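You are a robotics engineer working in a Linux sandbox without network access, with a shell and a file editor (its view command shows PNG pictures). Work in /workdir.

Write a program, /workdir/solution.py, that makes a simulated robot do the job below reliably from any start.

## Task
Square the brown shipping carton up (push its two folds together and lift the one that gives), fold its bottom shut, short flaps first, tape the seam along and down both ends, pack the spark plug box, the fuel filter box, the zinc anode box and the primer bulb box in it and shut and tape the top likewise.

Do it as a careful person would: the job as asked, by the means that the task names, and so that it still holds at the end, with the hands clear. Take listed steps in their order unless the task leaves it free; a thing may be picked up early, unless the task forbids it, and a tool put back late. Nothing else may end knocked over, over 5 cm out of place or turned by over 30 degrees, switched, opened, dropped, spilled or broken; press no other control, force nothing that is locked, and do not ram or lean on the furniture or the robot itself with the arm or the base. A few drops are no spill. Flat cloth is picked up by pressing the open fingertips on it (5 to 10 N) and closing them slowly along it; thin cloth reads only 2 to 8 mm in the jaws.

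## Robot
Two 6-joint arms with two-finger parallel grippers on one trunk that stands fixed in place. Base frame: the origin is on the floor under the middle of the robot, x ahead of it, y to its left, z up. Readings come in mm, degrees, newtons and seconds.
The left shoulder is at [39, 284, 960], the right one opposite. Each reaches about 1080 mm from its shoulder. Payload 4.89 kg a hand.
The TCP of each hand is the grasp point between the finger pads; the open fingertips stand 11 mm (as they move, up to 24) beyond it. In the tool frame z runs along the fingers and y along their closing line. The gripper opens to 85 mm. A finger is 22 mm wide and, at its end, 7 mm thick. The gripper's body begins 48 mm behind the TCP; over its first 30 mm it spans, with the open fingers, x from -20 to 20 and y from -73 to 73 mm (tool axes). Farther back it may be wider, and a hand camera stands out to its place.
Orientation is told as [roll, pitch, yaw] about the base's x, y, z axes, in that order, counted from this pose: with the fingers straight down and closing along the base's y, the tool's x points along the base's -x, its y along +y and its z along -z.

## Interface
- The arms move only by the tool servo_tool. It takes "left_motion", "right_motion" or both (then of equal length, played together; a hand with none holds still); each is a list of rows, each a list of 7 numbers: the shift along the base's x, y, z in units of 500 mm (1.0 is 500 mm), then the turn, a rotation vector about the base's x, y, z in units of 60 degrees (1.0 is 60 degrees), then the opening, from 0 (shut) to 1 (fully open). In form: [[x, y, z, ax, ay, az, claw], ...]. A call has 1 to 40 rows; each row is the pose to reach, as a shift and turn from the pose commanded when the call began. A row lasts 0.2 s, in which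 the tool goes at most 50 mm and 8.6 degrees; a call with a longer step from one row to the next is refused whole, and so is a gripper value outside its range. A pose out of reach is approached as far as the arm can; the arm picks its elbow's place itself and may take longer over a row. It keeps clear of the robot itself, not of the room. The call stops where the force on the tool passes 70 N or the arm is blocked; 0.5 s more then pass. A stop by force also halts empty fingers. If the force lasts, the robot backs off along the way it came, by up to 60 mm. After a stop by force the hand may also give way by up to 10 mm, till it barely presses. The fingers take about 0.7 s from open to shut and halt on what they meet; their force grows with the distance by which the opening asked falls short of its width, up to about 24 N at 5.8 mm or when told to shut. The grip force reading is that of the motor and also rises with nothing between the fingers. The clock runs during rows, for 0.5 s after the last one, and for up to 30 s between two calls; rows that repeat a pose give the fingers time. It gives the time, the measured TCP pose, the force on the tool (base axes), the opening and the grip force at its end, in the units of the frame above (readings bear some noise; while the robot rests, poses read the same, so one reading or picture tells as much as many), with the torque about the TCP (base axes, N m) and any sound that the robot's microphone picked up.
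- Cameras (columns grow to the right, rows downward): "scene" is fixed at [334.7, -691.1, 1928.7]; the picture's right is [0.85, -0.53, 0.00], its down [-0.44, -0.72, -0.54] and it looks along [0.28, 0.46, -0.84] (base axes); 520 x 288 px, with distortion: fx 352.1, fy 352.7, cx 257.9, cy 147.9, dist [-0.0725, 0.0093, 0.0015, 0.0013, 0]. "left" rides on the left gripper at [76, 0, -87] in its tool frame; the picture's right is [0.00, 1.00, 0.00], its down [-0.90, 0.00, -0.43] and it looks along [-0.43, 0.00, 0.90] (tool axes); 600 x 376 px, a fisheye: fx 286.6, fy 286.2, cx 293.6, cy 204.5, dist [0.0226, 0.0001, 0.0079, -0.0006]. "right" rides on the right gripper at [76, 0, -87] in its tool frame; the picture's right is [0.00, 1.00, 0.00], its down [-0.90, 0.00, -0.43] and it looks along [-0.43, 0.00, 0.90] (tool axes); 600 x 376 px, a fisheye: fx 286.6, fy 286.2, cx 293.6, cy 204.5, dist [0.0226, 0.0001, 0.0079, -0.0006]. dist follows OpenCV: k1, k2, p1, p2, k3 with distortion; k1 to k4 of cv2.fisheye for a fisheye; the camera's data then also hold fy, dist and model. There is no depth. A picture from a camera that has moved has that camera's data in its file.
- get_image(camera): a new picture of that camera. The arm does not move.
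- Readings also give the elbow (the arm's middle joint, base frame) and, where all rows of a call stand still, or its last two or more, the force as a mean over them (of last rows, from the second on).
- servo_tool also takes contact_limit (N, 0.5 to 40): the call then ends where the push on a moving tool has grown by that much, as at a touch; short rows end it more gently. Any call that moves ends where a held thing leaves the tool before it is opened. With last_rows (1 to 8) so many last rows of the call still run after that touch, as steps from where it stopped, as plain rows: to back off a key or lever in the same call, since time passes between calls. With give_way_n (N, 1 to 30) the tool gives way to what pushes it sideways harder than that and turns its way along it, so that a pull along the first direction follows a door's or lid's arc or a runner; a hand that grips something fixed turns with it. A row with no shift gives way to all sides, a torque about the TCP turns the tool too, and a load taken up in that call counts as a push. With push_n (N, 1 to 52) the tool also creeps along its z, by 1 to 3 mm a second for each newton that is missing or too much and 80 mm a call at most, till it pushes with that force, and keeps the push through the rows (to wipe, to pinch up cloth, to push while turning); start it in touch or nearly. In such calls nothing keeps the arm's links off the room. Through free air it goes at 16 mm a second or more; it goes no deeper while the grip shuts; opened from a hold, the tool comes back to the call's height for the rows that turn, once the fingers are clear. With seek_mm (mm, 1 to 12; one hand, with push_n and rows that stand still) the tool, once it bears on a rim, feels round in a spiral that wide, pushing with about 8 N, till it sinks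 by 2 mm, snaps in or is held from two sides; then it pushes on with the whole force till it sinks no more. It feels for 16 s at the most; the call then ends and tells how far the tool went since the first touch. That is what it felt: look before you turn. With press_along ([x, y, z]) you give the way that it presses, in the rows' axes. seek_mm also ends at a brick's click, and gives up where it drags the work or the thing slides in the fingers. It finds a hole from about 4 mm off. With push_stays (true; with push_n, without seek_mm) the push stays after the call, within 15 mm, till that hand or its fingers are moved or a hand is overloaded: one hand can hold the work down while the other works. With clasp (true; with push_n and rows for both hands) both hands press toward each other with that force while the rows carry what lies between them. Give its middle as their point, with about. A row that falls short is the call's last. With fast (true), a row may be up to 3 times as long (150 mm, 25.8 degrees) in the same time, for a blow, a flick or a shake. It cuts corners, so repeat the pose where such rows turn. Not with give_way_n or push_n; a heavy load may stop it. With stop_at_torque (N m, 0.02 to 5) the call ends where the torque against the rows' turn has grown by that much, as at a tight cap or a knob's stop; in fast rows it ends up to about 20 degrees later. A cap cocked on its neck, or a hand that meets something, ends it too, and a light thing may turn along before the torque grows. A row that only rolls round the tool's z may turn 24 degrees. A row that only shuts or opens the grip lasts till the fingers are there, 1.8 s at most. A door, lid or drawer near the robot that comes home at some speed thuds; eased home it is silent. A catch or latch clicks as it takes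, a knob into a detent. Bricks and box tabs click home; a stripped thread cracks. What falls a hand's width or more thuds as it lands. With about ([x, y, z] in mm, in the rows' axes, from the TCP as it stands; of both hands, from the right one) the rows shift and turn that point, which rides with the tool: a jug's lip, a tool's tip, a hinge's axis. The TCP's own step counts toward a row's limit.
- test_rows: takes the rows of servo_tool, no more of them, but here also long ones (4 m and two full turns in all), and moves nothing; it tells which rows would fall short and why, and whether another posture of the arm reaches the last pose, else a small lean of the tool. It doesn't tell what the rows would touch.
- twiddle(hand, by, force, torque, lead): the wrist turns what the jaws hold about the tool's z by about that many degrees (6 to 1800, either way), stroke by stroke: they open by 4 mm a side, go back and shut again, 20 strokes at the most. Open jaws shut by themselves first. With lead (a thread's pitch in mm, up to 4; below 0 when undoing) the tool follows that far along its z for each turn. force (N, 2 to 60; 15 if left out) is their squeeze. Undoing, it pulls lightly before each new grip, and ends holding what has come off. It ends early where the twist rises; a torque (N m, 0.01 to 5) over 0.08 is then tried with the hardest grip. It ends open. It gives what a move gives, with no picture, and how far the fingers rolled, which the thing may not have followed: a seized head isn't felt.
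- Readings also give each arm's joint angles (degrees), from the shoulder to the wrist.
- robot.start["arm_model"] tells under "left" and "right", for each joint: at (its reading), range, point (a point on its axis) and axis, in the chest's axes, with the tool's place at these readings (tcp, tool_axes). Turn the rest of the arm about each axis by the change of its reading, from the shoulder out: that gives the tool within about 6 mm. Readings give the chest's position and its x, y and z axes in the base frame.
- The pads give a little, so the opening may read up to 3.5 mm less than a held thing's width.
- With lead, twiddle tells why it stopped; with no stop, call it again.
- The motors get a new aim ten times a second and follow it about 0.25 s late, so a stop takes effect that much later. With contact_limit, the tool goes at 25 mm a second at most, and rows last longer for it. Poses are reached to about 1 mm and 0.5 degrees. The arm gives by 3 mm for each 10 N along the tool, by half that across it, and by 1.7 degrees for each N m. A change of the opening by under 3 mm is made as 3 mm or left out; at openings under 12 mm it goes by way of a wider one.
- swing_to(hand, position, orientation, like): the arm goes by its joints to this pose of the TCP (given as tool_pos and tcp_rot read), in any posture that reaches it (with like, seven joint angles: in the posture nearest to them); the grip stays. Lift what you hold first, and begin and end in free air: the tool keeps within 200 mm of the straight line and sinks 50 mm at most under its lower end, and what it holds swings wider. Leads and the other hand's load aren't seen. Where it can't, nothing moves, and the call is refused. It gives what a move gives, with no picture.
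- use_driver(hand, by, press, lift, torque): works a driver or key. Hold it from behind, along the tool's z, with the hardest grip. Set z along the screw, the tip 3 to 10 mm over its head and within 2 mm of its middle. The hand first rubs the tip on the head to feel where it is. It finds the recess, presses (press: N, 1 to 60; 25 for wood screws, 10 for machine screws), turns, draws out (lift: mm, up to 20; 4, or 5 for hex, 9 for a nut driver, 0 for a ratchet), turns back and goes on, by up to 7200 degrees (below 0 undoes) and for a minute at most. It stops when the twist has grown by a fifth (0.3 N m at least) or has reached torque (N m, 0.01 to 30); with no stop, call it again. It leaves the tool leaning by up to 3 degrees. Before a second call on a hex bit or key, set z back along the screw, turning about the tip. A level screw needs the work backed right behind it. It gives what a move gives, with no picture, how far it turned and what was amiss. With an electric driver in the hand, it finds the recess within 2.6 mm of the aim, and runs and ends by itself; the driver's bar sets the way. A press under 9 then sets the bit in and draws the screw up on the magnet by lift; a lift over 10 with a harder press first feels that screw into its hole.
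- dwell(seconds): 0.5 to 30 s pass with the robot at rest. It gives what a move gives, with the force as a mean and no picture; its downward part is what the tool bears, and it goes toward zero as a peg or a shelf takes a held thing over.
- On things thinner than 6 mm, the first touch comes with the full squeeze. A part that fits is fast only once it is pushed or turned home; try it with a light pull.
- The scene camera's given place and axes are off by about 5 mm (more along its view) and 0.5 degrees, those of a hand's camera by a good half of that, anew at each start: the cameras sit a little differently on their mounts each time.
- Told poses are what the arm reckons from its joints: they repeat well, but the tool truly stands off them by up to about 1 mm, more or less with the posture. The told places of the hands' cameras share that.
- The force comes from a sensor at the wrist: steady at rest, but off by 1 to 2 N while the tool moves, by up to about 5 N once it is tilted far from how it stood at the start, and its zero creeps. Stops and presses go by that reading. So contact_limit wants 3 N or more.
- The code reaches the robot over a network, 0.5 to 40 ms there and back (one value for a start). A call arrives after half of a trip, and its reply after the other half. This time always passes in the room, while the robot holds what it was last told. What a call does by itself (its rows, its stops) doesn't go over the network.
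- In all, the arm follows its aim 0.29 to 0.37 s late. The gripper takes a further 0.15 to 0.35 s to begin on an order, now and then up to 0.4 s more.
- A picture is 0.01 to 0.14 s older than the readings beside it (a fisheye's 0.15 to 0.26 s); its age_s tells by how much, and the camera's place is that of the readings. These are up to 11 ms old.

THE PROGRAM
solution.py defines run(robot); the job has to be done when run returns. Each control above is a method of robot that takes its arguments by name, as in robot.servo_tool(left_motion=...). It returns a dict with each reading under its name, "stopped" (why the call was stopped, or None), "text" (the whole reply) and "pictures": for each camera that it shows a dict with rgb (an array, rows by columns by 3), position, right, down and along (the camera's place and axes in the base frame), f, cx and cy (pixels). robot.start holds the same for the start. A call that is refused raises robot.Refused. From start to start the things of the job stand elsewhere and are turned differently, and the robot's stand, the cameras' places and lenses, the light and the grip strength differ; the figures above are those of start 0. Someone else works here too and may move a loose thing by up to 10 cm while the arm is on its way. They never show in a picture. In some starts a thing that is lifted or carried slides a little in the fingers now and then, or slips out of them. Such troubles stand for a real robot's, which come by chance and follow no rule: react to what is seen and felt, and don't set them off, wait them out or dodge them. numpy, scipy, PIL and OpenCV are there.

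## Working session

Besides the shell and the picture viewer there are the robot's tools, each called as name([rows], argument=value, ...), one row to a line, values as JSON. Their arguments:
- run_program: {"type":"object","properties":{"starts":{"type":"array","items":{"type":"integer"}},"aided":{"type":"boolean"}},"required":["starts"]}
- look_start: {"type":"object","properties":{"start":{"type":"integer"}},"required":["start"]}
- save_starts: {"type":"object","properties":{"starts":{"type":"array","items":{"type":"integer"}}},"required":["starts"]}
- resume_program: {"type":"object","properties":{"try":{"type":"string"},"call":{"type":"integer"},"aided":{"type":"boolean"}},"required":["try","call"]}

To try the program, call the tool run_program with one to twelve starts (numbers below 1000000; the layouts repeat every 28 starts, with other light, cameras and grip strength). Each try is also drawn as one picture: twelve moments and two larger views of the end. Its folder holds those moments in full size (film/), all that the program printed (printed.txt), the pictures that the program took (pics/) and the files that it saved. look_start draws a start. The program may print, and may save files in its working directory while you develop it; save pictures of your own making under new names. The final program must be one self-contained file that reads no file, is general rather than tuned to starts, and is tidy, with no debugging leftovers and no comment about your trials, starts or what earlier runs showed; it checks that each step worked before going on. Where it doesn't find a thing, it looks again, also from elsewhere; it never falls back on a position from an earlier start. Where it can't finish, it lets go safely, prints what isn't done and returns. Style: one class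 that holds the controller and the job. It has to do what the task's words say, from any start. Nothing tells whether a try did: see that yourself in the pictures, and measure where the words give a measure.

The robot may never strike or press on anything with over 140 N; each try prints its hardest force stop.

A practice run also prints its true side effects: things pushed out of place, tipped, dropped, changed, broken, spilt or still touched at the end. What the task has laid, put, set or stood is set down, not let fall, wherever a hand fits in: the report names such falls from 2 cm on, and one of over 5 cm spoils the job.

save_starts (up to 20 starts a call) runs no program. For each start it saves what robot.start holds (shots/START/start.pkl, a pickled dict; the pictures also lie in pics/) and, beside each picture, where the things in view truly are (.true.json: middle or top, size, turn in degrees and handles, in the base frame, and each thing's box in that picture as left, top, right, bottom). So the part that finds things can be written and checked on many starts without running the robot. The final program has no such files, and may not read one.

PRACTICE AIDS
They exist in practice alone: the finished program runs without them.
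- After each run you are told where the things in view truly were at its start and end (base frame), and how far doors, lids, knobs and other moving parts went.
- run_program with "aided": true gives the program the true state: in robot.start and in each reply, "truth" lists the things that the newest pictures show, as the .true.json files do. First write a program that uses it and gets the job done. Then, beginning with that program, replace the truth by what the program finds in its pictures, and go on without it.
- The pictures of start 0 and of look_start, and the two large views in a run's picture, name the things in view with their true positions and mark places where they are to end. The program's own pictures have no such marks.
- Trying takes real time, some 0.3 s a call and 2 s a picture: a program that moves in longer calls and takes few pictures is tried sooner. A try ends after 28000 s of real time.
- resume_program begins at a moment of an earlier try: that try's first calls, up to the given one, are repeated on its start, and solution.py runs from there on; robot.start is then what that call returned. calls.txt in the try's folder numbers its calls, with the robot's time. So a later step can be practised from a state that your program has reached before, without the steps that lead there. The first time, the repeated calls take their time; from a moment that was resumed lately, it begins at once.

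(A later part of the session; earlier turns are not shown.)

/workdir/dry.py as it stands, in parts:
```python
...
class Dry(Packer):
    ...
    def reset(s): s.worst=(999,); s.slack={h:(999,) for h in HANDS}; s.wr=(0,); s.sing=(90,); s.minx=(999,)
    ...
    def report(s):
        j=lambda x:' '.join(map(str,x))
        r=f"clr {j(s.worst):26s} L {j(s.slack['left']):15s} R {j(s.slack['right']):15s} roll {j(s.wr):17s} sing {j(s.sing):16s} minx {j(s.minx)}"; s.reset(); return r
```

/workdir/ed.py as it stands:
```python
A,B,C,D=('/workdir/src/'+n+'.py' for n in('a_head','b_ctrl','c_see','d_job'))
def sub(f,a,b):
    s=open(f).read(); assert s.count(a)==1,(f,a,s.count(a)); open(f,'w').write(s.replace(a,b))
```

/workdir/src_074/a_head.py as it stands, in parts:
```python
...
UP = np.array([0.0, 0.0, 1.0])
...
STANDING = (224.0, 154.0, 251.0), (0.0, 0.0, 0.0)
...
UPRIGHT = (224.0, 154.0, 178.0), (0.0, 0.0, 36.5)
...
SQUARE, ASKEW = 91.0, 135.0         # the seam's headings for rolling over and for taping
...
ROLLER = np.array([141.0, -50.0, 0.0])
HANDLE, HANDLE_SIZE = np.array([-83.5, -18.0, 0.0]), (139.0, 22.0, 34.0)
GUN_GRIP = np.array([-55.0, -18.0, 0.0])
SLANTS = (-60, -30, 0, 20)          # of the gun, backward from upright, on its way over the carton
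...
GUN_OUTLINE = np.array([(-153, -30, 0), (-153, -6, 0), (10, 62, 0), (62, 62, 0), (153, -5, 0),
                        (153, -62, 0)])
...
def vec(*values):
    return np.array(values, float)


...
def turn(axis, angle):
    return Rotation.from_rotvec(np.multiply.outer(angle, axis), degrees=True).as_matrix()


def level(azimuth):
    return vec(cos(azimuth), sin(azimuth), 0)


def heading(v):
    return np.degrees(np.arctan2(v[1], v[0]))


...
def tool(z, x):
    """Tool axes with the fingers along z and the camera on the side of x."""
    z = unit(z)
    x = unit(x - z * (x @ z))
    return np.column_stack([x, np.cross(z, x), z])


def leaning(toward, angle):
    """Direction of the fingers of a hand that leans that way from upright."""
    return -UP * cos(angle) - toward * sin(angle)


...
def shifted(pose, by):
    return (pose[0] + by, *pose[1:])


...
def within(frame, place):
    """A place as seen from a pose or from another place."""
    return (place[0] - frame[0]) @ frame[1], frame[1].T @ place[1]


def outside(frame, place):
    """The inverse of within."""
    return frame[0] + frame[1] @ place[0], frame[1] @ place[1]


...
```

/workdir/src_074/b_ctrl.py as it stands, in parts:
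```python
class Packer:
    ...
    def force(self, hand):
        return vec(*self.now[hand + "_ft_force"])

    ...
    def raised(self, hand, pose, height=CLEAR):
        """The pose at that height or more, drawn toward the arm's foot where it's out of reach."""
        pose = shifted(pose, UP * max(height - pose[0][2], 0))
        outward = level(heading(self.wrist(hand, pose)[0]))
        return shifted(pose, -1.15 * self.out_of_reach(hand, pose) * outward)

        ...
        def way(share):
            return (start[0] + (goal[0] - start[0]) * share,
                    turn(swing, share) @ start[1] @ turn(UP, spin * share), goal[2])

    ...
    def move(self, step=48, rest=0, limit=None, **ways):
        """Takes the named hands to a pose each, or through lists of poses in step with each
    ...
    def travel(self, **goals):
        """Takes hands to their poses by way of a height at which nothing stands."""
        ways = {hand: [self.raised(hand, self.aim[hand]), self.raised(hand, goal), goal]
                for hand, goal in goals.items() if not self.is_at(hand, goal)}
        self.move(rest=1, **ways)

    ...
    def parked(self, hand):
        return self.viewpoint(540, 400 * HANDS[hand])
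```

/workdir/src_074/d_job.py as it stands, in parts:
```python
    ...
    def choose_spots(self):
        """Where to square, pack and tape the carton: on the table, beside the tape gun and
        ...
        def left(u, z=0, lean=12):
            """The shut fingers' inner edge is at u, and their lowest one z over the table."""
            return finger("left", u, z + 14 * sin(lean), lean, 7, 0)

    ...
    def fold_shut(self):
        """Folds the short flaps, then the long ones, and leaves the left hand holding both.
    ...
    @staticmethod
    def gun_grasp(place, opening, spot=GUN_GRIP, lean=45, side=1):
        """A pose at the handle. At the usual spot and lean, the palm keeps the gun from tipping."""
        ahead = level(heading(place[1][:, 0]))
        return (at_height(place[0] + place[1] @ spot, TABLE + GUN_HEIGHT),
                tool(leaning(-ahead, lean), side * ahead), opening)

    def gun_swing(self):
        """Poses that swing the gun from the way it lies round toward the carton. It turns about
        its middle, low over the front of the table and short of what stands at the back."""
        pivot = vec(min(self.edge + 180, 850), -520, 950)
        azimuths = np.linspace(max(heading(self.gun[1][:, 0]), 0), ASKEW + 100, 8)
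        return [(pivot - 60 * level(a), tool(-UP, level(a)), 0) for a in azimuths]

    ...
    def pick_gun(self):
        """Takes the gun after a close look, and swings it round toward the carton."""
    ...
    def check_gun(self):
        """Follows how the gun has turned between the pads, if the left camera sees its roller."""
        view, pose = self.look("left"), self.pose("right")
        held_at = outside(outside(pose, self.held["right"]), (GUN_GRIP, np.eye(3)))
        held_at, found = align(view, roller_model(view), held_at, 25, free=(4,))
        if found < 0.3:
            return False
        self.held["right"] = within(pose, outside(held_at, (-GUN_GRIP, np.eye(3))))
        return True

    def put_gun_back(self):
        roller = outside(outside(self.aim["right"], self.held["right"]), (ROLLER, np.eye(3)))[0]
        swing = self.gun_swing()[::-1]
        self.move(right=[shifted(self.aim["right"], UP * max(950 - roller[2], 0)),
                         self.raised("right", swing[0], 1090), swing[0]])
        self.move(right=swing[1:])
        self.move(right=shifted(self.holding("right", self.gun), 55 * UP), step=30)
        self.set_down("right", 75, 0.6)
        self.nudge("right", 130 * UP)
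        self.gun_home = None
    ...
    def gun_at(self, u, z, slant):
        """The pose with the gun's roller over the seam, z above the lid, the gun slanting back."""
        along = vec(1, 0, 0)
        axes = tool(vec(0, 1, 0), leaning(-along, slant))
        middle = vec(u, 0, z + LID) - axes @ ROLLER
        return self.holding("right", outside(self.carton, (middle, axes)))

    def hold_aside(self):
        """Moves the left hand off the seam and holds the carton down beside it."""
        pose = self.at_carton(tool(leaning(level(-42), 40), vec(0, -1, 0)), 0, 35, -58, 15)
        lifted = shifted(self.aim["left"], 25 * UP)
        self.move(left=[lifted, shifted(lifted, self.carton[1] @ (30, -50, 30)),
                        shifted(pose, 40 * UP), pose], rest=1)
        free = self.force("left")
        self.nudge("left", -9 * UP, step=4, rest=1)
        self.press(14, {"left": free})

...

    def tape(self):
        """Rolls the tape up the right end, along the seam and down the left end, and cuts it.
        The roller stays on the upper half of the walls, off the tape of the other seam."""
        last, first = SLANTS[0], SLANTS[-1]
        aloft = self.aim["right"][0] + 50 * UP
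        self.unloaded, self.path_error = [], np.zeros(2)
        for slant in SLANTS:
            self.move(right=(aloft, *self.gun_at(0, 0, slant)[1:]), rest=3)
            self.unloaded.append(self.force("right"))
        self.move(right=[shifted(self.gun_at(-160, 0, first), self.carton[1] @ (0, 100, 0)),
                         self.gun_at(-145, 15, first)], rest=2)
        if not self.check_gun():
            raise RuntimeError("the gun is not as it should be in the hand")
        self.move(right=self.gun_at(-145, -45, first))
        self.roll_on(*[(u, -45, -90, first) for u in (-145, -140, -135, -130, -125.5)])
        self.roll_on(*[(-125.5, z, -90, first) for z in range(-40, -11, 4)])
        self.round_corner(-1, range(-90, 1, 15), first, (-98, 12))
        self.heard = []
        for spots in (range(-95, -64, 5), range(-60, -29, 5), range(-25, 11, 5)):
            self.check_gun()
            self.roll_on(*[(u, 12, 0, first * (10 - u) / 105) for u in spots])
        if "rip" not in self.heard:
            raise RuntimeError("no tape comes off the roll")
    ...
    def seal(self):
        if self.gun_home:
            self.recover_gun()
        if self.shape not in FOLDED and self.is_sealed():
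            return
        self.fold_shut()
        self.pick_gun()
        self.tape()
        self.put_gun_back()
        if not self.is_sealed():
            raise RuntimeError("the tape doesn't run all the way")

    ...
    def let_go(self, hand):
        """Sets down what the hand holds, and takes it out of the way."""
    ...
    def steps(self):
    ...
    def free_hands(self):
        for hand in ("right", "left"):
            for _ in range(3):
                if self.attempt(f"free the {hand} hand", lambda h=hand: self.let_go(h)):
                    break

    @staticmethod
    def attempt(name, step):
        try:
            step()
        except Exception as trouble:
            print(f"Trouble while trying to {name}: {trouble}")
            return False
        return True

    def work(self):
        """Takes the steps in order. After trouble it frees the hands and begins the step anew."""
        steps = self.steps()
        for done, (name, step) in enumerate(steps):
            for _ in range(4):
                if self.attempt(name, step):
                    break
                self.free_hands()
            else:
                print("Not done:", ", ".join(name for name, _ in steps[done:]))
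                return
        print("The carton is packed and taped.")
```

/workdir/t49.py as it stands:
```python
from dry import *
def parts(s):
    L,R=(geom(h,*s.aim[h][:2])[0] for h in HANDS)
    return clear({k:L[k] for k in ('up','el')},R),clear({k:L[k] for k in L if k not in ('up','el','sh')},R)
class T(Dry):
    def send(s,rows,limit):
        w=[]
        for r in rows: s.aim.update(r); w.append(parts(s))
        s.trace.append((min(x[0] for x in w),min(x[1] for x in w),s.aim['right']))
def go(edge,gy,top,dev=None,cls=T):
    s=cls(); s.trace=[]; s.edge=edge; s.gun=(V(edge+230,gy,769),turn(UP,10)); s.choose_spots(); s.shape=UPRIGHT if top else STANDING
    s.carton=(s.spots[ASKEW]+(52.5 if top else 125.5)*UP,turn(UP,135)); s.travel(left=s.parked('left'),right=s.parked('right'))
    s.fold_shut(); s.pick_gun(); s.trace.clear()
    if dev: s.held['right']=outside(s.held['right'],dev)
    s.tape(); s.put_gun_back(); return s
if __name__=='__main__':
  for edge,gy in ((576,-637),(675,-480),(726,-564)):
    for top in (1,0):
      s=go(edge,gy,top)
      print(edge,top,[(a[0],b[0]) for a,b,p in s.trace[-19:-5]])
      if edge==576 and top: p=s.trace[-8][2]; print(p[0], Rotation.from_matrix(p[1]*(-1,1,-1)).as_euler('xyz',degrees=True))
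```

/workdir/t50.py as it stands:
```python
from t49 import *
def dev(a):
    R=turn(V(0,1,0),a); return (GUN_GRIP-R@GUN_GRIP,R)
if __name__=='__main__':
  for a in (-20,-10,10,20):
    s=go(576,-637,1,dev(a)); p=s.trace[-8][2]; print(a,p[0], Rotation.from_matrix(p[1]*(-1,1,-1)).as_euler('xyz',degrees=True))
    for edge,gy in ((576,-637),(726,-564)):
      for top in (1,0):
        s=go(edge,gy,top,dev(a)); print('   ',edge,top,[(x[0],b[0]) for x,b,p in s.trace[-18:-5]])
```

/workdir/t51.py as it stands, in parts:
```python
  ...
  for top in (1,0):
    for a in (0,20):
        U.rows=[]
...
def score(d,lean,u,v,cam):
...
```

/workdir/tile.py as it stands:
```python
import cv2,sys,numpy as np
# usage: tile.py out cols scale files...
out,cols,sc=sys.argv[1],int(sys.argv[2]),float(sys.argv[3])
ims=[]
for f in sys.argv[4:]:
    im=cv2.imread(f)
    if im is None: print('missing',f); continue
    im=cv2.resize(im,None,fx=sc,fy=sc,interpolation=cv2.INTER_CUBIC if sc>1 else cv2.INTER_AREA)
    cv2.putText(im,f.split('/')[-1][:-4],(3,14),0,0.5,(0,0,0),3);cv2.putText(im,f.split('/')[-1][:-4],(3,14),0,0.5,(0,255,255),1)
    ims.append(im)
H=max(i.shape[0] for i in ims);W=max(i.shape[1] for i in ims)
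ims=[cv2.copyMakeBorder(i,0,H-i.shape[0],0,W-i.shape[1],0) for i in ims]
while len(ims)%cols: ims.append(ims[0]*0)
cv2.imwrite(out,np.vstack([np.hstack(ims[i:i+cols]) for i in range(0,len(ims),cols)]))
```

```bash
cd /workdir && cat fin.py probe.py; ls runs/074_start7026 runs/074_start7026/pics | tail -40; cat runs/076_start7026/printed.txt | cut -c1-400 | head -30; cat src/c_see.py
```

```text
"""offline views of final-build runs: F=Fin('052_start297'); v=F.view(130)"""
from off import *
from dv import load
CAMR=np.array([[0,1,0],[-.9026,0,-.4304],[-.4304,0,.9026]]).T
class Fin(Packer):
    def __init__(s,run):
        s.files={int(f.split('/')[-1][:3]):f for f in sorted(glob.glob(f'/workdir/runs/{run}/pics/*.png')) if '000_' not in f}
        s.foot={h:vec(60,420*k,960) for h,k in HANDS.items()}; s.white={}; s.camera_error={}; s.bias=np.zeros(3); s.gun=None
        for h in HANDS:
            v=s.view(min(n for n,f in s.files.items() if h in f))
            if h=='left': s.edge,s.end=s.find_table(v)
        s.gun=s.find_gun(v); s.choose_spots()
    def view(s,n):
        f=s.files[n]; v=load(f); v['position']=vec(*v['position']); R=np.array([v['right'],v['down'],v['along']]).T@CAMR.T; P=(v['position']-R@CAMERA,R)
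        s.pose=lambda h:P
        return s.develop('left' if 'left' in f else 'right',v)
def run(robot):
    o = robot.start
    print(o.get('text','').replace('\n',' | ')[:1100])
    seen = {}
    for c in ('left','right','scene'):
        t = robot.get_image(camera=c)['truth']; t = t['things'] if isinstance(t, dict) else t
        seen.update({x['name']: x for x in t})
    print([(n, x.get('centre'), x.get('yaw'), x.get('tilt')) for n, x in seen.items() if 'gun' in n])
389_right.json
389_right.png
400_left.json
400_left.png
410_left.json
410_left.png
412_left.json
412_left.png
414_left.json
414_left.png
451_right.json
451_right.png
453_right.json
453_right.png
455_right.json
455_right.png
457_right.json
457_right.png
459_right.json
459_right.png
472_right.json
472_right.png
474_right.json
474_right.png
476_right.json
476_right.png
478_right.json
478_right.png
480_right.json
480_right.png
488_right.json
488_right.png
490_right.json
490_right.png
492_right.json
492_right.png
495_right.json
495_right.png
497_right.json
497_right.png
up right hand would fall short: row 2, 3, 4 (row 2: the arm would meet the other arm; short by 17.0 mm and 0.0 degrees; no clear posture reaches the last pose from here; it does with the tool turned by [6.0, 13.0, 5.0] degrees about the base axes)
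down every row is in reach
-y every row is in reach
-x every row is in reach
+x right hand would fall short: row 4 (row 4: the arm would meet the other arm; short by 5.0 mm and 0.0 degrees; no clear posture reaches the last pose from here; it does with the tool turned by [10.0, 4.0, 11.0] degrees about the base axes)
None time: 908.6 | left_tool_pos: [739.3, -31.3, 867.0] | left_joint angles: [13.2, 45.8, 0.0, 79.9, 139.3, 51.6, -125.0] | right_tool_pos: [538.7, 74.1, 975.5] | right_joint angles: [48.0, 29.4, 0.0, 101.5, 163.6, 131.2, -20.6] | right hand out of reach, approached as far as the arm can: row 2 (row 2: the arm would meet the other arm; short by 17.0 mm and 0.0 degrees) | right joints allow a turn 

    # Seeing

    def look(self, hand):
        """A picture from the hand's camera; a new one if anything has moved since the last."""
        if hand not in self.views:
            view = dict(self.note(self.robot.get_image(camera=hand))["pictures"][hand])
            view["position"] = vec(*view["position"])
            self.views[hand] = self.develop(hand, view)
        return self.views[hand]

    def develop(self, hand, view):
        """Adds the hue and chroma of the pixels, the floor serving as a grey card; pale yellow
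        with its red burnt out counts as brown. Corrects the camera's place by where the open
        fingers appear."""
        raw = view["rgb"].astype(np.float32)
        if hand not in self.white:
            floor = view["position"] * (0, 1, 0) + plan_grid(np.r_[300:520:8], np.r_[-300:300:8], 0)
            grey = vec(*[np.nanmedian(sample(view, raw[..., c], floor)) for c in range(3)])
            self.white[hand] = grey / FLOOR_COLOUR
        rgb = raw / self.white[hand]
        rgb = cv2.GaussianBlur(np.where(raw > 250, rgb.max(2, keepdims=True), rgb), (0, 0), 0.6)
        rgb /= np.percentile(rgb.mean(2), 85)
        red, green, blue = np.moveaxis(np.log(rgb + 0.04), 2, 0)
        burnt = (raw[..., 0] > 250) & (green - blue < 0.45)
        red = np.where(burnt, np.maximum(red, green + 0.64 * (green - blue)), red)
        warm, yellow = red - green, (red + green) / 2 - blue
        view["light"] = rgb.max(2)
        view["hue"] = np.degrees(np.arctan2(yellow, warm))
        view["chroma"] = np.hypot(warm, yellow) * np.clip(view["light"] / 0.09 - 1, 0, 1)
        point, axes = self.pose(hand)
        if hand not in self.camera_error:
            dark = np.clip((0.6 - view["light"]) / 0.3, 0, 1)
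            fingers, _ = align(view, mirrored(dark, FINGER_EDGES, (1, -1, 1)), (point, axes), 4,
                               0.1, free=(0, 1, 2))
            self.camera_error[hand] = (fingers[0] - point) @ axes
        view["position"] = view["position"] - axes @ self.camera_error[hand]
        return view

    @staticmethod
    def find_table(view):
        """The x of the table's near edge and the y of its left end."""
        def border(steps, grid):
            light = sample(view, view["light"], grid)
            rise = np.nanmean(np.clip(light[6:] - light[:-6], -0.3, 0.3), 1)
            return steps[3 + np.nanargmax(rise)]

        xs, ys = np.arange(480.0, 800.0, 2), np.arange(760.0, 380.0, -2)
        edge = border(xs, plan_grid(xs, np.arange(-700, 400, 5), TABLE))
        return edge, border(ys, plan_grid(edge + np.arange(30, 300, 5), ys, TABLE).swapaxes(0, 1))

    def patches(self, view, mask, z, size, count=1, skip_gun=True):
        """The spots over the table around which there is most of a mask."""
        spots = plan_grid(self.edge + np.arange(-20, 500, 4), np.arange(-880, self.end + 20, 4), z)
        cover = np.nan_to_num(sample(view, mask, spots))
        if skip_gun:
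            local = (spots - self.gun[0]) @ self.gun[1]
            cover[(np.abs(local[..., 0]) < 175) & (np.abs(local[..., 1]) < 80)] = 0
        cover = ndimage.gaussian_filter(cover, size / 12)
        for _ in range(count):
            best = np.unravel_index(cover.argmax(), cover.shape)
            if cover[best] > 0.08:
                yield spots[best]
            cover[np.linalg.norm(spots - spots[best], axis=2) < 1.5 * size] = 0

    def find_gun(self, view, rests=GUN_RESTS[:1]):
        """Looks for red beside the tape's orange, and fits the gun there in each of the rests."""
        red = tint(view, "red")
        ringed = red * ndimage.maximum_filter(tint(view, "orange"), 25)
        handle = HANDLE + np.linspace(-60, 60, 12)[:, None] * vec(1, 0, 0)
        spots = list(self.patches(view, ringed, TABLE + GUN_HEIGHT + ROLL[2], 60, 3, False))
        for (angles, height, meeting, arc), spot in itertools.product(rests, spots):
            tilt = Rotation.from_euler("xy", angles, degrees=True).as_matrix()
            places = [(at_height(spot - axes @ meeting, TABLE + height), axes)
                      for axes in turn(UP, np.arange(0, 360, 5)) @ tilt]
            place = max(places, key=lambda p: np.nansum(sample(view, red, p[0] + handle @ p[1].T)))
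            place, found = align(view, gun_model(view, tilt[2, 2], arc), place, 10,
                                 free=(0, 1, 5) if arc else (0, 2, 4))
            if found > 0.72:
                return place
        return None

    def find_flat_carton(self, view):
        """Its first axis points to the fold that is nearer to the slots in the upper layer."""
        brown = tint(view, "brown")
        for spot in self.patches(view, brown, TABLE + FLAT[2] / 2, 260):
            (middle, axes), found = align_any_way(view, cuboid(brown, FLAT), spot, 40, 180)
            if found > 0.65:
                depth = []
                for side in (1, -1):
                    strip = plan_grid(side * np.arange(15, 56), np.r_[-115:-65:5, 70:120:5], 5)
                    light = np.nanmedian(sample(view, view["light"], middle + strip @ axes.T), 1)
                    depth.append(1 - light.min() / np.median(light))
                return middle, axes @ turn(UP, 0 if depth[0] > depth[1] else 180)
        return None

    def find_carton(self, view):
        """The opened carton, in the shape that it should have by now."""
        brown = tint(view, "brown")
        middle, axes = self.carton
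        skews = (0.24, 0.12, 0.36) if self.shape == LYING else (0,)
        for spot in itertools.chain([middle], self.patches(view, brown, middle[2], 220)):
            for angle in (0, -25, 25):
                place, found = max((align(view, cuboid(brown, *self.shape, skew),
                                          (spot, turn(UP, angle) @ axes), 30) for skew in skews),
                                   key=lambda fit: fit[1])
                if found > 0.7:
                    return place[0] - self.bias, place[1]
        return None

    def is_taped(self, view, side):
        """Whether a strip unlike the card runs along that half of the seam, where glare may hide
        it in places, and down its end."""
        middle, axes = self.find_carton(view) or self.carton
        path = [(u, LID) for u in range(0, 101, 10)] + [(112, LID - z) for z in (15, 25, 35)]
        on_tape, on_card = (-10, -5, 5, 10), (-55, -45, 45, 55)
        spots = vec(*[[(side * u, v, z) for v in on_tape + on_card] for u, z in path])
        seen = np.stack([sample(view, image, middle + self.bias + spots @ axes.T)
                         for image in (view["chroma"], np.log(view["light"] + 0.04))], -1)
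        contrast = np.linalg.norm(np.median(seen[:, :4], 1) - np.median(seen[:, 4:], 1), axis=1)
        bare = contrast < 0.1
        return bare.sum() < 4 and not bare[-3:].any()

    def end_holding(self, view, name):
        """The end of the open carton, 1 or -1, in which a box shows; 0 if there is none."""
        spots = plan_grid(np.arange(-100, 101, 4), np.arange(-64, 65, 4), 0)
        seen = sample(view, tint(view, BOXES[name][0]), self.carton[0] + spots @ self.carton[1].T)
        found = spots[seen > 0.5]
        return np.sign(found[:, 0].mean()) if len(found) > 30 else 0

    @staticmethod
    def whole_box(view, colour, spot):
        """The colour's mask with the labels of the box at that spot filled in, and its middle."""
        mask = tint(view, colour)
        ring = project(view, circle(spot, 100)[0]).astype(np.int32)
        near = cv2.fillPoly(np.zeros(mask.shape, np.uint8), [ring], 1)
        parts, _ = ndimage.label((mask > 0.4) & (near > 0), np.ones((3, 3)))
        areas = np.bincount(parts.ravel(), minlength=2)
        areas[0] = 0
        pixels = np.argwhere(areas[parts] > areas.max() / 12)[:, ::-1].astype(np.int32)
        if len(pixels) < 10:
            return mask, spot
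        filled = cv2.fillConvexPoly(np.zeros_like(near), cv2.convexHull(pixels), 1)
        mask = np.maximum(mask, cv2.erode(filled, np.ones((3, 3), np.uint8)))
        spots = spot + plan_grid(np.arange(-100, 100, 3), np.arange(-100, 100, 3), 0)
        inside = sample(view, filled.astype(float), spots) > 0.5
        return mask, spots[inside].mean(0) if inside.any() else spot

    def find_box(self, view, name):
        """Place and size of a box, whichever face it lies on; its first axis is the longer."""
        colour, (long, wide, high) = BOXES[name]
        fits = []
        for spot in self.patches(view, tint(view, colour), TABLE + high / 2, 70, 3):
            if np.linalg.norm(spot - self.gun[0]) < 200:
                continue
            mask, spot = self.whole_box(view, colour, spot)
            for size, odds in (((long, wide, high), 0.15), ((long, high, wide), 0),
                               ((wide, high, long), 0)):
                place, found = align_any_way(view, cuboid(mask, size),
                                             at_height(spot, TABLE + size[2] / 2), 8, 180)
                fits.append((found + odds, place, size))
                if found + odds > 1:
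                    return place, size
        found, place, size = max(fits, key=lambda fit: fit[0], default=(0, None, None))
        return (place, size) if found > 0.75 else None

    def search(self, hand, name, finder, near):
        """Looks at a spot and around it from one viewpoint after another, until the finder
        makes out the thing."""
        for offset in ((-170, 0), (-70, 130), (-70, -130), (-270, 0), (0, 0)):
            way = near[:2] + offset - self.foot[hand][:2]
            pose = self.viewpoint(*self.foot[hand][:2] + unit(way) * min(np.linalg.norm(way), 700))
            self.travel(**{hand: pose})
            found = finder(self.look(hand))
            if found is not None:
                return found
        raise RuntimeError(f"the {name} is not to be seen")
```

```bash
cd /workdir && ls runs/074_start7026; ls runs/074_start7026/pics | grep png | tr '\n' ' '; grep -h "   gun" runs/0[3-7]*/log.txt | awk '{print $2,$4}' | tr '\n' ';' | head -c 2500
```

```text
calls.txt
film
film.png
pics
printed.txt
solution.py
000_left.png 000_right.png 000_scene.png 002_left.png 003_right.png 005_left.png 009_left.png 023_left.png 025_left.png 039_left.png 051_left.png 065_left.png 067_left.png 081_left.png 084_right.png 098_right.png 117_right.png 127_right.png 137_right.png 168_right.png 170_right.png 183_left.png 192_left.png 195_left.png 198_left.png 230_left.png 231_right.png 233_right.png 242_right.png 251_right.png 260_right.png 263_left.png 276_right.png 279_left.png 292_right.png 296_left.png 303_left.png 305_left.png 317_right.png 320_left.png 333_right.png 336_left.png 349_right.png 357_right.png 387_right.png 389_right.png 400_left.png 410_left.png 412_left.png 414_left.png 451_right.png 453_right.png 455_right.png 457_right.png 459_right.png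 472_right.png 474_right.png 476_right.png 478_right.png 480_right.png 488_right.png 490_right.png 492_right.png 495_right.png 497_right.png angle middle;angle middle;angle middle;angle middle;angle middle;angle middle;angle middle;angle middle;angle middle;angle middle;angle middle;angle middle;angle middle;angle middle;angle middle;True 0.4;True 0.8;True 0.7;True 0.7;True 0.1;True 0.5;True 0.5;True 0.5;True 0.9;True 1.2;True 1.2;True 1.1;True 1.9;True 2.4;True 2.3;True 2.2;True 1.8;True 2.4;True 2.2;True 2.3;True 0.1;True 0.9;True 1.0;True 0.9;True 1.1;True 1.2;True 1.1;True 1.2;True 0.3;True 0.8;True 0.6;True 0.7;True 0.1;True 0.5;True 0.5;True 0.5;True 0.7;True 1.2;True 1.2;True 1.2;True 0.5;True 0.9;True 1.0;True 1.0;True 0.7;True 1.3;True 1.3;True 1.2;True 0.5;True 1.0;True 1.1;True 1.1;True 0.4;True 1.1;True 1.1;True 1.1;True 0.0;True 0.8;True 0.9;True 0.8;True 0.5;True 0.7;True 0.7;True 0.5;True 0.2;True 0.3;True 0.3;True 0.2;True 0.2;True 0.5;True 0.5;True 0.4;True 1.4;True 2.3;True 2.4;True 2.4;True 0.9;True 1.6;True 1.9;True 1.6;True 0.1;True 0.3;True 0.5;True 0.4;True 1.4;True 1.1;True 1.1;True 1.3;True 0.2;True 0.2;True 0.3;True 0.2;True 0.0;True 0.3;True 0.3;True 0.3;True 0.8;True 0.8;True 0.6;True 0.5;True 0.1;True 0.1;True 0.2;True 0.3;True 0.3;True 0.7;True 0.5;True 0.6;True 0.4;True 0.7;True 0.7;True 0.9;True 0.2;True 1.3;True 1.3;True 1.2;True 0.2;True 0.3;True 0.1;True 0.4;True 0.2;True 0.7;True 0.6;True 0.2;True 0.2;True 0.5;True 0.3;True 0.4;True 0.6;True 0.4;True 0.4;True 0.7;True 0.4;True 0.2;True 0.2;True 0.3;True 0.1;True 0.5;True 0.5;True 0.6;True 0.1;True 0.5;True 0.6;True 0.8;True 0.3;True 0.5;True 0.6;True 0.5;True 0.6;True 1.0;True 1.2;True 1.1;True 0.0;True 0.2;True 0.1;True 0.2;True 4.4;True 4.1;True 4.1;True 4.2;True 0.5;True 0.3;True 0.2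;True 0.1;True 0.3;True 0.3;True 0.4;True 0.3;True 0.2;True 0.2;True 0.3;True 0.4;True 1.6;True 1.1;True 1.0;True 1.1;True 0.0;True 0.7;True 0.7;True 1.0;True 0.1;True 0.1;True 0.2;True 0.2;True 0.9;True 1.6;True 1.6;True 1.6;True 0.1;True 0.7;True 0.5;True 0.7;
```

```bash
cd /workdir && P=runs/074_start7026/pics; python3 tile.py o.png 4 0.7 $P/183_left.png $P/192_left.png $P/195_left.png $P/198_left.png $P/400_left.png $P/410_left.png $P/412_left.png $P/414_left.png
```

```text
(no output)
```

View /workdir/o.png

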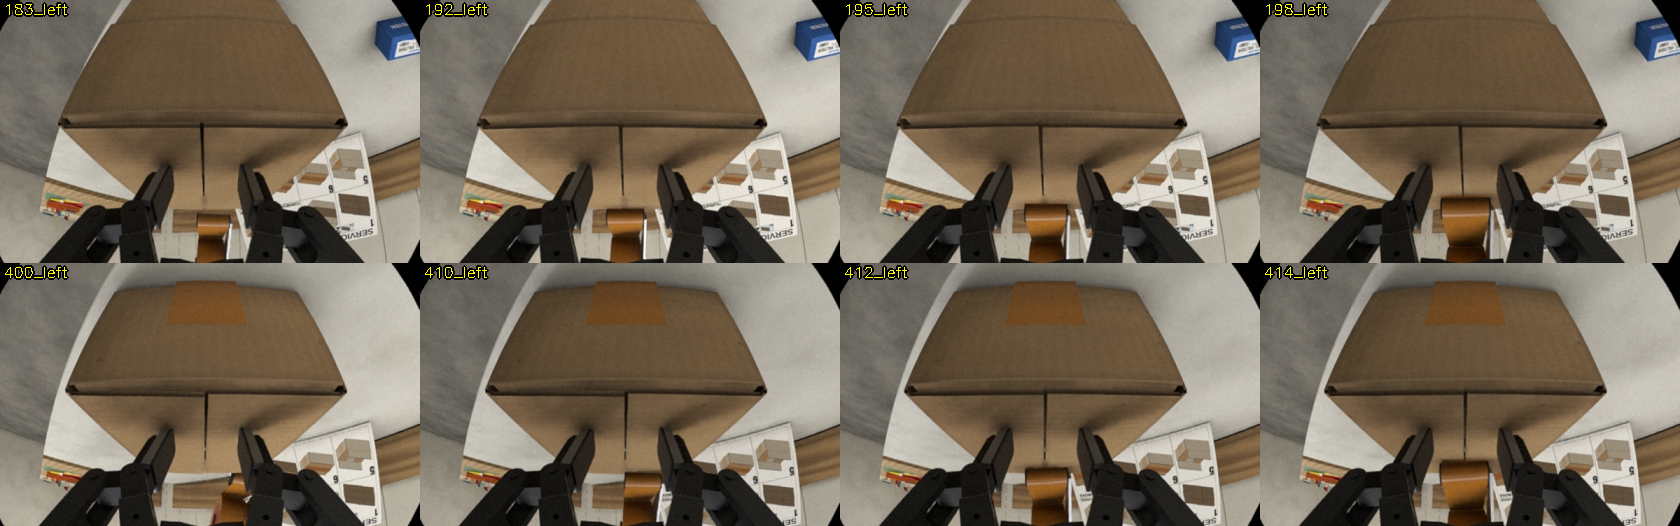

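```bash
cd /workdir && cat > t52.py <<'EOF'
from t50 import *
import pickle
if __name__=='__main__':
  for edge,gy in ((576,-637),(675,-480),(726,-564)):
    for top in (1,0):
      for a in (0,6,20):
        s=go(edge,gy,top,dev(a)); print(edge,top,a,[x[0] for x,b,p in s.trace[-21:-4]],min(b[0] for x,b,p in s.trace))
EOF
python3 t52.py; cat t13.py | head -30
```

```text
576 1 0 [311, 361, 282, 154, 122, 101, 114, 129, 136, 134, 140, 152, 169, 158, 89, 373, 413] 58
576 1 6 [309, 359, 269, 130, 96, 77, 89, 105, 111, 108, 114, 127, 148, 135, 63, 370, 413] 57
576 1 20 [299, 347, 240, 86, 45, 29, 45, 59, 62, 57, 63, 81, 107, 91, 12, 354, 413] 55
576 0 0 [326, 365, 294, 157, 100, 88, 99, 114, 111, 116, 129, 147, 171, 154, 90, 370, 419] 58
576 0 6 [323, 362, 281, 137, 74, 63, 74, 89, 85, 91, 105, 126, 152, 134, 69, 366, 419] 57
576 0 20 [313, 348, 254, 102, 23, 14, 26, 42, 35, 42, 61, 88, 120, 99, 32, 348, 419] 55
675 1 0 [307, 358, 284, 151, 110, 98, 112, 126, 122, 122, 130, 145, 166, 152, 84, 370, 424] 57
675 1 6 [304, 356, 271, 129, 84, 73, 88, 102, 96, 97, 106, 123, 145, 130, 60, 366, 424] 56
675 1 20 [293, 342, 241, 89, 33, 26, 43, 57, 47, 46, 58, 80, 109, 90, 15, 348, 424] 54
675 0 0 [320, 362, 293, 157, 87, 72, 89, 99, 99, 107, 123, 144, 170, 151, 90, 366, 428] 57
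675 0 6 [316, 358, 280, 139, 62, 47, 65, 74, 73, 83, 101, 125, 153, 133, 71, 361, 428] 56
675 0 20 [305, 342, 255, 108, 13, -1, 21, 27, 24, 37, 61, 91, 125, 102, 41, 342, 428] 54
726 1 0 [303, 357, 285, 150, 90, 77, 95, 104, 101, 107, 120, 139, 163, 146, 82, 368, 420] 55
726 1 6 [299, 353, 271, 131, 64, 53, 72, 79, 75, 82, 97, 119, 146, 127, 62, 362, 420] 54
726 1 20 [285, 337, 244, 98, 16, 8, 31, 34, 27, 35, 55, 83, 116, 94, 29, 340, 420] 52
726 0 0 [312, 359, 291, 161, 68, 51, 66, 78, 83, 97, 118, 143, 171, 150, 96, 363, 425] 55
726 0 6 [308, 354, 279, 145, 43, 25, 40, 52, 59, 75, 98, 126, 157, 134, 81, 356, 425] 54
726 0 20 [295, 335, 260, 120, -5, -25, -5, 6, 14, 35, 65, 100, 135, 111, 58, 333, 425] 52
from dry import *
import dry,sys
for a in sys.argv[1:]:
    edge,gy=map(float,a.split(',')); az=ASKEW
    s=Dry(); s.edge=edge; s.gun=(V(edge+230,gy,769),turn(UP,10)); s.choose_spots(); s.shape=LYING; s.carton=(s.flat_spot[0]+(0,50,73.5),turn(UP,91))
    s.boxes={n:((V(700,300,760),turn(UP,0)),BOXES[n][1]) for n in BOXES}
    def pick(n): s.held['left']=(V(-12,0,5),np.diag([1,-1,-1])); s.travel(left=(V(700,300,840),tool(-UP,level(180)),0)); return True
    s.pick_box=pick
    s.travel(left=s.parked('left'),right=s.parked('right')); s.reset(); print(a,s.spots)
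    def sub(name):
        f=getattr(s,name)
        def g(): f(); print('     %-9s'%name[:9],s.report()[:112])
        setattr(s,name,g)
    for n in ('fold_shut','pick_gun','tape','put_gun_back','is_sealed'): sub(n)
    for k,(n,f) in enumerate(s.steps()):
        if k<3: continue
        f(); r=s.report()
        if k==14: s.fold_shut()
        if k in (4,6,9,10,15): print('  %2d %-9s'%(k,n[:9]),r[:112])
```

```bash
cd /workdir && sed -i 's/for a in (0,20):/for a in (0,8):/' t51.py && cat > t53.py <<'EOF'
from t51 import *
res=[]
for d,lean,u in itertools.product((-50,-42,-35,-28,-20),(35,40,45,50,55),(0,35,60,85)):
    o=score(d,lean,u,-58,-90)
    res.append((min(o[1::2,0].min()-46,o[:,1].min()-20-15,o[:,2].min()-12),d,lean,u,o[::2,0],o[1::2,0],o[:,1].min(),o[:,2].min(),o[:,3].min()))
for r in sorted(res,key=lambda r:-r[0])[:10]+[r for r in res if r[1:4]==(-42,40,35)]: print(*r)
EOF
python3 t53.py
cat > t54.py <<'EOF'
import dry,t49
from t50 import *
for last in (-50,-55,-60,-68,-75):
    dry.SLANTS=(last,-30,0,20)
    print(last,[[min(x[0] for x,b,p in go(edge,gy,top,dev(a)).trace[-21:-8]) for a in (0,8)] for edge,gy in ((576,-637),(675,-480),(726,-564)) for top in (1,0)])
EOF
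python3 t54.py
```

```text
16 -42 55 85 [121 115 123 111 119  96] [87 81 91 78 86 62] 83 28 172
14 -42 50 85 [123 115 124 111 120  95] [90 82 93 78 88 62] 73 26 164
13 -42 45 85 [124 115 125 110 119  94] [91 83 95 78 89 62] 66 25 155
13 -35 55 85 [120 115 123 112 120  99] [87 82 91 80 88 66] 73 25 194
12 -35 50 85 [123 117 125 114 122 100] [90 84 94 82 91 68] 62 24 185
11 -42 40 85 [124 114 126 108 118  91] [92 82 95 77 88 59] 61 23 145
11 -35 45 85 [125 118 127 114 124 100] [93 86 97 83 94 69] 52 23 175
10 -42 35 85 [124 113 125 105 115  87] [93 81 95 74 86 56] 55 22 134
10 -28 55 85 [119 115 122 112 119 100] [85 81 90 80 87 67] 63 22 212
9 -28 50 85 [122 118 126 115 123 103] [90 85 95 84 93 72] 53 21 203
-28 -42 40 35 [104  90 101  74  80  53] [71 57 68 41 48 18] 54 23 100
-50 [[102, 67], [83, 49], [89, 54], [75, 41], [73, 39], [67, 37]]
-55 [[106, 71], [81, 46], [92, 58], [69, 34], [70, 36], [54, 20]]
-60 [[101, 69], [88, 55], [98, 65], [72, 39], [77, 45], [51, 16]]
-68 [[101, 71], [84, 52], [101, 71], [82, 50], [95, 63], [66, 38]]
-75 [[110, 83], [88, 58], [112, 86], [88, 59], [101, 67], [78, 44]]
```

```bash
cd /workdir && cat > t53.py <<'EOF'
from t51 import *
for d,lean,u in itertools.product((-42,-35,-30),(45,50),(35,50,60)):
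    o=score(d,lean,u,-58,-90)
    print(d,lean,u,o[::2,0],o[1::2,0],o[:,1].min(),o[:,2].min(),o[:,3].min())
EOF
python3 t53.py; grep -n "roll \[125\|roll \[116\|roll \[10" runs/058_start26/log.txt | head -12 | cut -c1-150; grep -n "hold_aside\|roll_on" runs/058_start26/log.txt | sed -n '14,40p' | cut -c1-210
```

```text
-42 45 35 [104  92 102  78  83  58] [71 59 68 44 51 23] 66 25 110
-42 45 50 [110  99 110  88  94  69] [77 66 76 55 62 35] 65 25 123
-42 45 60 [114 104 115  94 102  76] [81 71 82 62 70 42] 64 25 132
-42 50 35 [104  94 102  80  85  61] [70 59 68 46 52 26] 72 27 119
-42 50 50 [109 100 110  90  96  72] [76 66 76 56 63 37] 70 26 132
-42 50 60 [113 104 114  96 103  78] [80 71 81 62 70 44] 70 26 141
-35 45 35 [105  95 104  82  88  63] [73 62 71 49 56 30] 49 23 129
-35 45 50 [111 102 112  92  99  74] [79 69 79 60 68 42] 48 23 143
-35 45 60 [115 107 117  98 106  82] [83 74 85 67 75 50] 48 23 152
-35 50 35 [104  95 104  83  88  66] [71 61 70 50 56 31] 56 24 139
-35 50 50 [110 102 111  93  99  76] [77 68 78 60 67 42] 56 24 153
-35 50 60 [114 106 116  99 106  83] [81 73 83 66 74 50] 57 24 162
-30 45 35 [106  96 105  84  90  67] [74 63 73 52 59 34] 37 21 141
-30 45 50 [112 103 113  94 101  78] [80 71 81 62 71 46] 36 21 155
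-30 45 60 [116 108 118 100 108  85] [84 76 86 69 78 54] 37 21 164
-30 50 35 [104  96 104  84  89  68] [71 62 70 51 58 34] 45 22 151
-30 50 50 [110 102 111  94 100  78] [77 69 78 61 68 45] 46 22 165
-30 50 60 [113 107 116 100 107  85] [81 74 83 68 75 53] 48 22 175
233:   roll [10. 12.  0.  0.] at [ 6.7  0.6 14.4] pe [-2.3  2.9] F [-1.4  0.2  7.3]
243:   roll [100.  12.   0. -60.] at [100.9   1.8  13.1] pe [-2.3  3.5] F [-1.9 -0.7  8.8]
245:   roll [125.5 -22.   90.  -60. ] at [126.9   0.5 -10.6] pe [7.7 5.6] F [ 0.1 -0.8  0.5]
247:   roll [125.5 -22.   90.  -60. ] at [126.5   0.1 -11.6] pe [4.4 5.6] F [ 3.9 -0.6  0.6]
249:   roll [125.5 -22.   90.  -60. ] at [126.   -0.4 -12.9] pe [1.8 5.6] F [ 5.2 -0.4  0.5]
251:   roll [125.5 -22.   90.  -60. ] at [125.2  -0.1 -13.1] pe [0.3 5.6] F [ 5.4 -0.2  0.6]
253:   roll [125.5 -22.   90.  -60. ] at [124.8  -0.2 -14. ] pe [-1.   5.6] F [6.4 0.1 1. ]
255:   roll [125.5 -50.   90.  -60. ] at [123.9  -0.3 -41.4] pe [-1.5  5.6] F [ 6.9 -0.2  1.6]
257:   roll [125.5 -50.   90.  -55. ] at [123.   -0.7 -42.5] pe [-1.6  5.6] F [ 6.5 -0.2 -0.2]
259:   roll [125.5 -50.   90.  -50. ] at [123.   -0.1 -42.2] pe [-1.6  5.6] F [ 5.9 -0.4 -0.8]
261:   roll [125.5 -50.   90.  -45. ] at [122.3   0.5 -42. ] pe [-1.6  5.6] F [ 6.8 -0.5  0.1]
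263:   roll [125.5 -50.   90.  -40. ] at [123.3   0.  -41.9] pe [-1.6  5.6] F [ 9.1 -0.6  0.5]
```

```bash
cd /workdir && python3 - <<'EOF'
from ed import *
sub(D,'''        self.held["right"] = within(pose, outside(held_at, (-GUN_GRIP, np.eye(3))))
        return True

    def put_gun_back(self):
        roller = outside(outside(self.aim["right"], self.held["right"]), (ROLLER, np.eye(3)))[0]
        swing = self.gun_swing()[::-1]
''','''        self.held["right"] = within(pose, outside(held_at, (-GUN_GRIP, np.eye(3))))
        return True

    def gun_sag(self):
        """The angle by which the gun's head has sunk between the pads."""
        return heading(self.held["right"][1][::2, 0]) - GUN_LEAN

    def put_gun_back(self):
        roller = outside(outside(self.aim["right"], self.held["right"]), (ROLLER, np.eye(3)))[0]
        swing = [self.raised("right", pose, pose[0][2] + 2 * self.gun_sag())
                 for pose in self.gun_swing()[::-1]]
''')
sub(D,'spot=GUN_GRIP, lean=45, side=1','spot=GUN_GRIP, lean=GUN_LEAN, side=1')
sub(A,'GUN_GRIP = np.array([-55.0, -18.0, 0.0])','GUN_GRIP, GUN_LEAN = np.array([-55.0, -18.0, 0.0]), 45')
sub(D,'tool(leaning(level(-42), 40), vec(0, -1, 0)), 0, 35, -58, 15)','tool(leaning(level(-35), 46), vec(0, -1, 0)), 0, 50, -58, 15)')
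sub(D,'''    def tape(self):
        """Rolls the tape up the right end, along the seam and down the left end, and cuts it.
        The roller stays on the upper half of the walls, off the tape of the other seam."""
        last, first = SLANTS[0], SLANTS[-1]
        aloft = self.aim["right"][0] + 50 * UP
        self.unloaded, self.path_error = [], np.zeros(2)
        for slant in SLANTS:
            self.move(right=(aloft, *self.gun_at(0, 0, slant)[1:]), rest=3)
            self.unloaded.append(self.force("right"))
        self.move(right=[shifted(self.gun_at(-160, 0, first), self.carton[1] @ (0, 100, 0)),
                         self.gun_at(-145, 15, first)], rest=2)
        if not self.check_gun():
            raise RuntimeError("the gun is not as it should be in the hand")
        self.move(right=self.gun_at(-145, -45, first))
''','''    def bring_gun(self):
        """Brings the gun to the seam's right end and weighs it on the way. If it has turned
        between the pads by then, it is put back and taken anew."""
        first = SLANTS[-1]
        for allowed in (7, 11, 25):
            self.pick_gun()
            aloft, self.unloaded = self.aim["right"][0] + 50 * UP, []
            for slant in SLANTS:
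                self.move(right=(aloft, *self.gun_at(0, 0, slant)[1:]), rest=3)
                self.unloaded.append(self.force("right"))
            self.move(right=shifted(self.gun_at(-160, 0, first), self.carton[1] @ (0, 100, 0)))
            for _ in range(2):
                self.move(right=self.gun_at(-145, 15, first), rest=2)
                if not self.check_gun():
                    raise RuntimeError("the gun is not as it should be in the hand")
                if abs(self.gun_sag()) < allowed:
                    return
            self.let_go("right")
        raise RuntimeError("the gun doesn't stay straight in the hand")

    def tape(self):
        """Rolls the tape up the right end, along the seam and down the left end, and cuts it.
        The roller stays on the upper half of the walls, off the tape of the other seam."""
        last, first = SLANTS[0], SLANTS[-1]
        self.path_error = np.zeros(2)
        self.move(right=self.gun_at(-145, -45, first))
''')
sub(D,'''        self.fold_shut()
        self.pick_gun()
        self.tape()
''','''        self.fold_shut()
        self.bring_gun()
        self.tape()
''')
sub(D,'''        for hand in ("right", "left"):
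            for _ in range(3):
                if self.attempt(f"free the {hand} hand", lambda h=hand: self.let_go(h)):
                    break
''','''        """Tells whether both hands are empty. One may have to wait until the other has left."""
        busy = ["right", "left"]
        for _ in range(3):
            busy = [hand for hand in busy
                    if not self.attempt(f"free the {hand} hand", lambda h=hand: self.let_go(h))]
        return not self.held
''')
sub(D,'''        steps = self.steps()
        for done, (name, step) in enumerate(steps):
            for _ in range(4):
                if self.attempt(name, step):
                    break
                self.free_hands()
            else:
                print("Not done:", ", ".join(name for name, _ in steps[done:]))
                return
        print("The carton is packed and taped.")''','''        steps = self.steps()
        for done, (name, step) in enumerate(steps):
            tries = 4
            while not self.attempt(name, step):
                tries -= 1
                if not self.free_hands() or not tries:
                    print("Not done:", ", ".join(name for name, _ in steps[done:]))
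                    return
        print("The carton is packed and taped.")''')
EOF
awk 'length>100' src/*.py; grep -n get_image runs/074_start7026/calls.txt | sed -n '38,52p'; sed -n 350,366p runs/074_start7026/calls.txt
```

```text
285:285 686.8 s get_image
288:288 693.9 s get_image
300:300 726.0 s get_image
308:308 753.5 s get_image
336:336 810.1 s get_image
338:338 816.2 s get_image
349:349 842.6 s get_image
358:358 856.4 s get_image
360:360 859.0 s get_image
362:362 861.5 s get_image
398:398 927.4 s get_image
400:400 929.3 s get_image
402:402 931.7 s get_image
404:404 933.7 s get_image
406:406 935.8 s get_image
350 843.8 s servo_tool
351 845.9 s servo_tool
352 847.2 s servo_tool
353 849.9 s servo_tool
354 852.6 s servo_tool
355 853.9 s servo_tool
356 855.1 s servo_tool
357 856.4 s servo_tool
358 856.4 s get_image
359 859.0 s servo_tool
360 859.0 s get_image
361 861.5 s servo_tool
362 861.5 s get_image
363 864.3 s servo_tool
364 865.6 s servo_tool
365 869.7 s servo_tool
366 871.2 s servo_tool
```

```bash
cd /workdir && cat > t55.py <<'EOF'
from t50 import *
class W(Dry):
    def width(s,h): return 20
    def pick_gun(s):
        Dry.pick_gun(s); s.picks+=1
        if s.picks==1: s.held['right']=outside(s.held['right'],dev(s.a)); s.sag=s.gun_sag()
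    def send(s,rows,limit):
        Dry.send(s,rows,limit)
        if 'right' in s.held:
            for r in rows:
                if 'right' in r:
                    g=outside(r['right'],s.held['right']); o=np.vstack([GUN_OUTLINE+z*UP for z in(-29,29)]); p=g[0]+o@g[1].T
                    if abs(g[1][2,2])<.95: s.low=min(s.low,round(p[:,2].min()))
for edge,gy,yaw in ((576,-637,10),(675,-480,-10),(726,-564,25)):
  for top in (1,0):
    for a in (0,-20,20):
        s=W(); s.picks=0; s.a=a; s.low=999; s.edge=edge; s.gun=(V(edge+130,gy,769),turn(UP,yaw)); s.choose_spots(); s.shape=UPRIGHT if top else STANDING
        s.carton=(s.spots[ASKEW]+(52.5 if top else 125.5)*UP,turn(UP,135)); s.travel(left=s.parked('left'),right=s.parked('right'))
        s.fold_shut(); s.reset(); s.bring_gun(); r=s.report(); low=s.low; s.tape(); s.put_gun_back(); print(edge,top,a,round(s.sag),s.picks,low,r[:110],'|',s.report()[:28])
EOF
python3 t55.py
```

```text
576 1 0 0 1 773 clr 225 w3 fin pick_:1138      L 268 bring:1302  R 126 pick_:1147  roll 145 r pick_:1147  sing 42 r bring:1302 | clr 52 w2 fin round:1292    
576 1 -20 -20 2 773 clr 225 w3 fin pick_:1138      L 268 bring:1302  R 94 put_g:1167   roll 148 r put_g:1169  sing 24 r bring:1302 | clr 52 w2 fin round:1292    
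576 1 20 20 2 749 clr 225 w3 fin pick_:1138      L 268 bring:1302  R 31 put_g:1167   roll 148 r put_g:1169  sing 32 r let_g:1377 | clr 52 w2 fin round:1292    
576 0 0 0 1 773 clr 188 w3 fin pick_:1138      L 257 bring:1302  R 110 bring:1306  roll 145 r pick_:1147  sing 42 r bring:1302 | clr 52 w2 fin round:1292    
576 0 -20 -20 2 773 clr 188 w3 fin pick_:1138      L 257 bring:1302  R 97 put_g:1167   roll 148 r put_g:1169  sing 24 r bring:1302 | clr 52 w2 fin round:1292    
576 0 20 20 2 749 clr 188 w3 fin pick_:1138      L 257 bring:1302  R 20 let_g:1370   roll 148 r put_g:1169  sing 32 r let_g:1377 | clr 52 w2 fin round:1292    
675 1 0 0 1 773 clr 213 w3 cam pick_:1138      L 240 bring:1302  R 36 pick_:1147   roll 168 r take_:1121  sing 42 r bring:1302 | clr 51 w2 fin round:1292    
675 1 -20 -20 2 773 clr 213 w3 cam pick_:1138      L 240 bring:1302  R 12 put_g:1167   roll 168 r take_:1121  sing 24 r bring:1302 | clr 51 w2 fin round:1292    
675 1 20 20 2 749 clr 213 w3 cam pick_:1138      L 240 bring:1302  R -10 put_g:1167  roll 172 r set_d:819   sing 42 r bring:1302 | clr 51 w2 fin round:1292    
675 0 0 0 1 773 clr 178 w3 cam pick_:1138      L 230 bring:1302  R 36 pick_:1147   roll 168 r take_:1121  sing 42 r bring:1302 | clr 51 w2 fin round:1292    
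675 0 -20 -20 2 773 clr 178 w3 cam pick_:1138      L 230 bring:1302  R 21 put_g:1167   roll 168 r take_:1121  sing 24 r bring:1302 | clr 51 w2 fin round:1292    
675 0 20 20 2 749 clr 178 w3 cam pick_:1138      L 230 bring:1302  R -11 let_g:1370  roll 172 r set_d:819   sing 42 r bring:1302 | clr 51 w2 fin round:1292    
726 1 0 0 1 773 clr 225 w3 fin pick_:1138      L 202 bring:1302  R 38 pick_:1147   roll 133 r pick_:1147  sing 42 r bring:1302 | clr 49 w2 fin round:1292    
726 1 -20 -20 2 773 clr 225 w3 fin pick_:1138      L 202 bring:1302  R 12 put_g:1167   roll 135 r put_g:1169  sing 24 r bring:1302 | clr 49 w2 fin round:1292    
726 1 20 20 2 749 clr 225 w3 fin pick_:1138      L 202 bring:1302  R -43 put_g:1167  roll 139 r set_d:819   sing 33 r let_g:1377 | clr 49 w2 fin round:1292    
726 0 0 0 1 773 clr 188 w3 fin pick_:1138      L 192 bring:1302  R 35 bring:1306   roll 133 r pick_:1147  sing 42 r bring:1302 | clr 49 w2 fin round:1292    
726 0 -20 -20 2 773 clr 188 w3 fin pick_:1138      L 192 bring:1302  R 16 put_g:1167   roll 135 r put_g:1169  sing 24 r bring:1302 | clr 49 w2 fin round:1292    
726 0 20 20 2 749 clr 188 w3 fin pick_:1138      L 192 bring:1302  R -52 let_g:1370  roll 139 r set_d:819   sing 33 r let_g:1377 | clr 49 w2 fin round:1292    
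```

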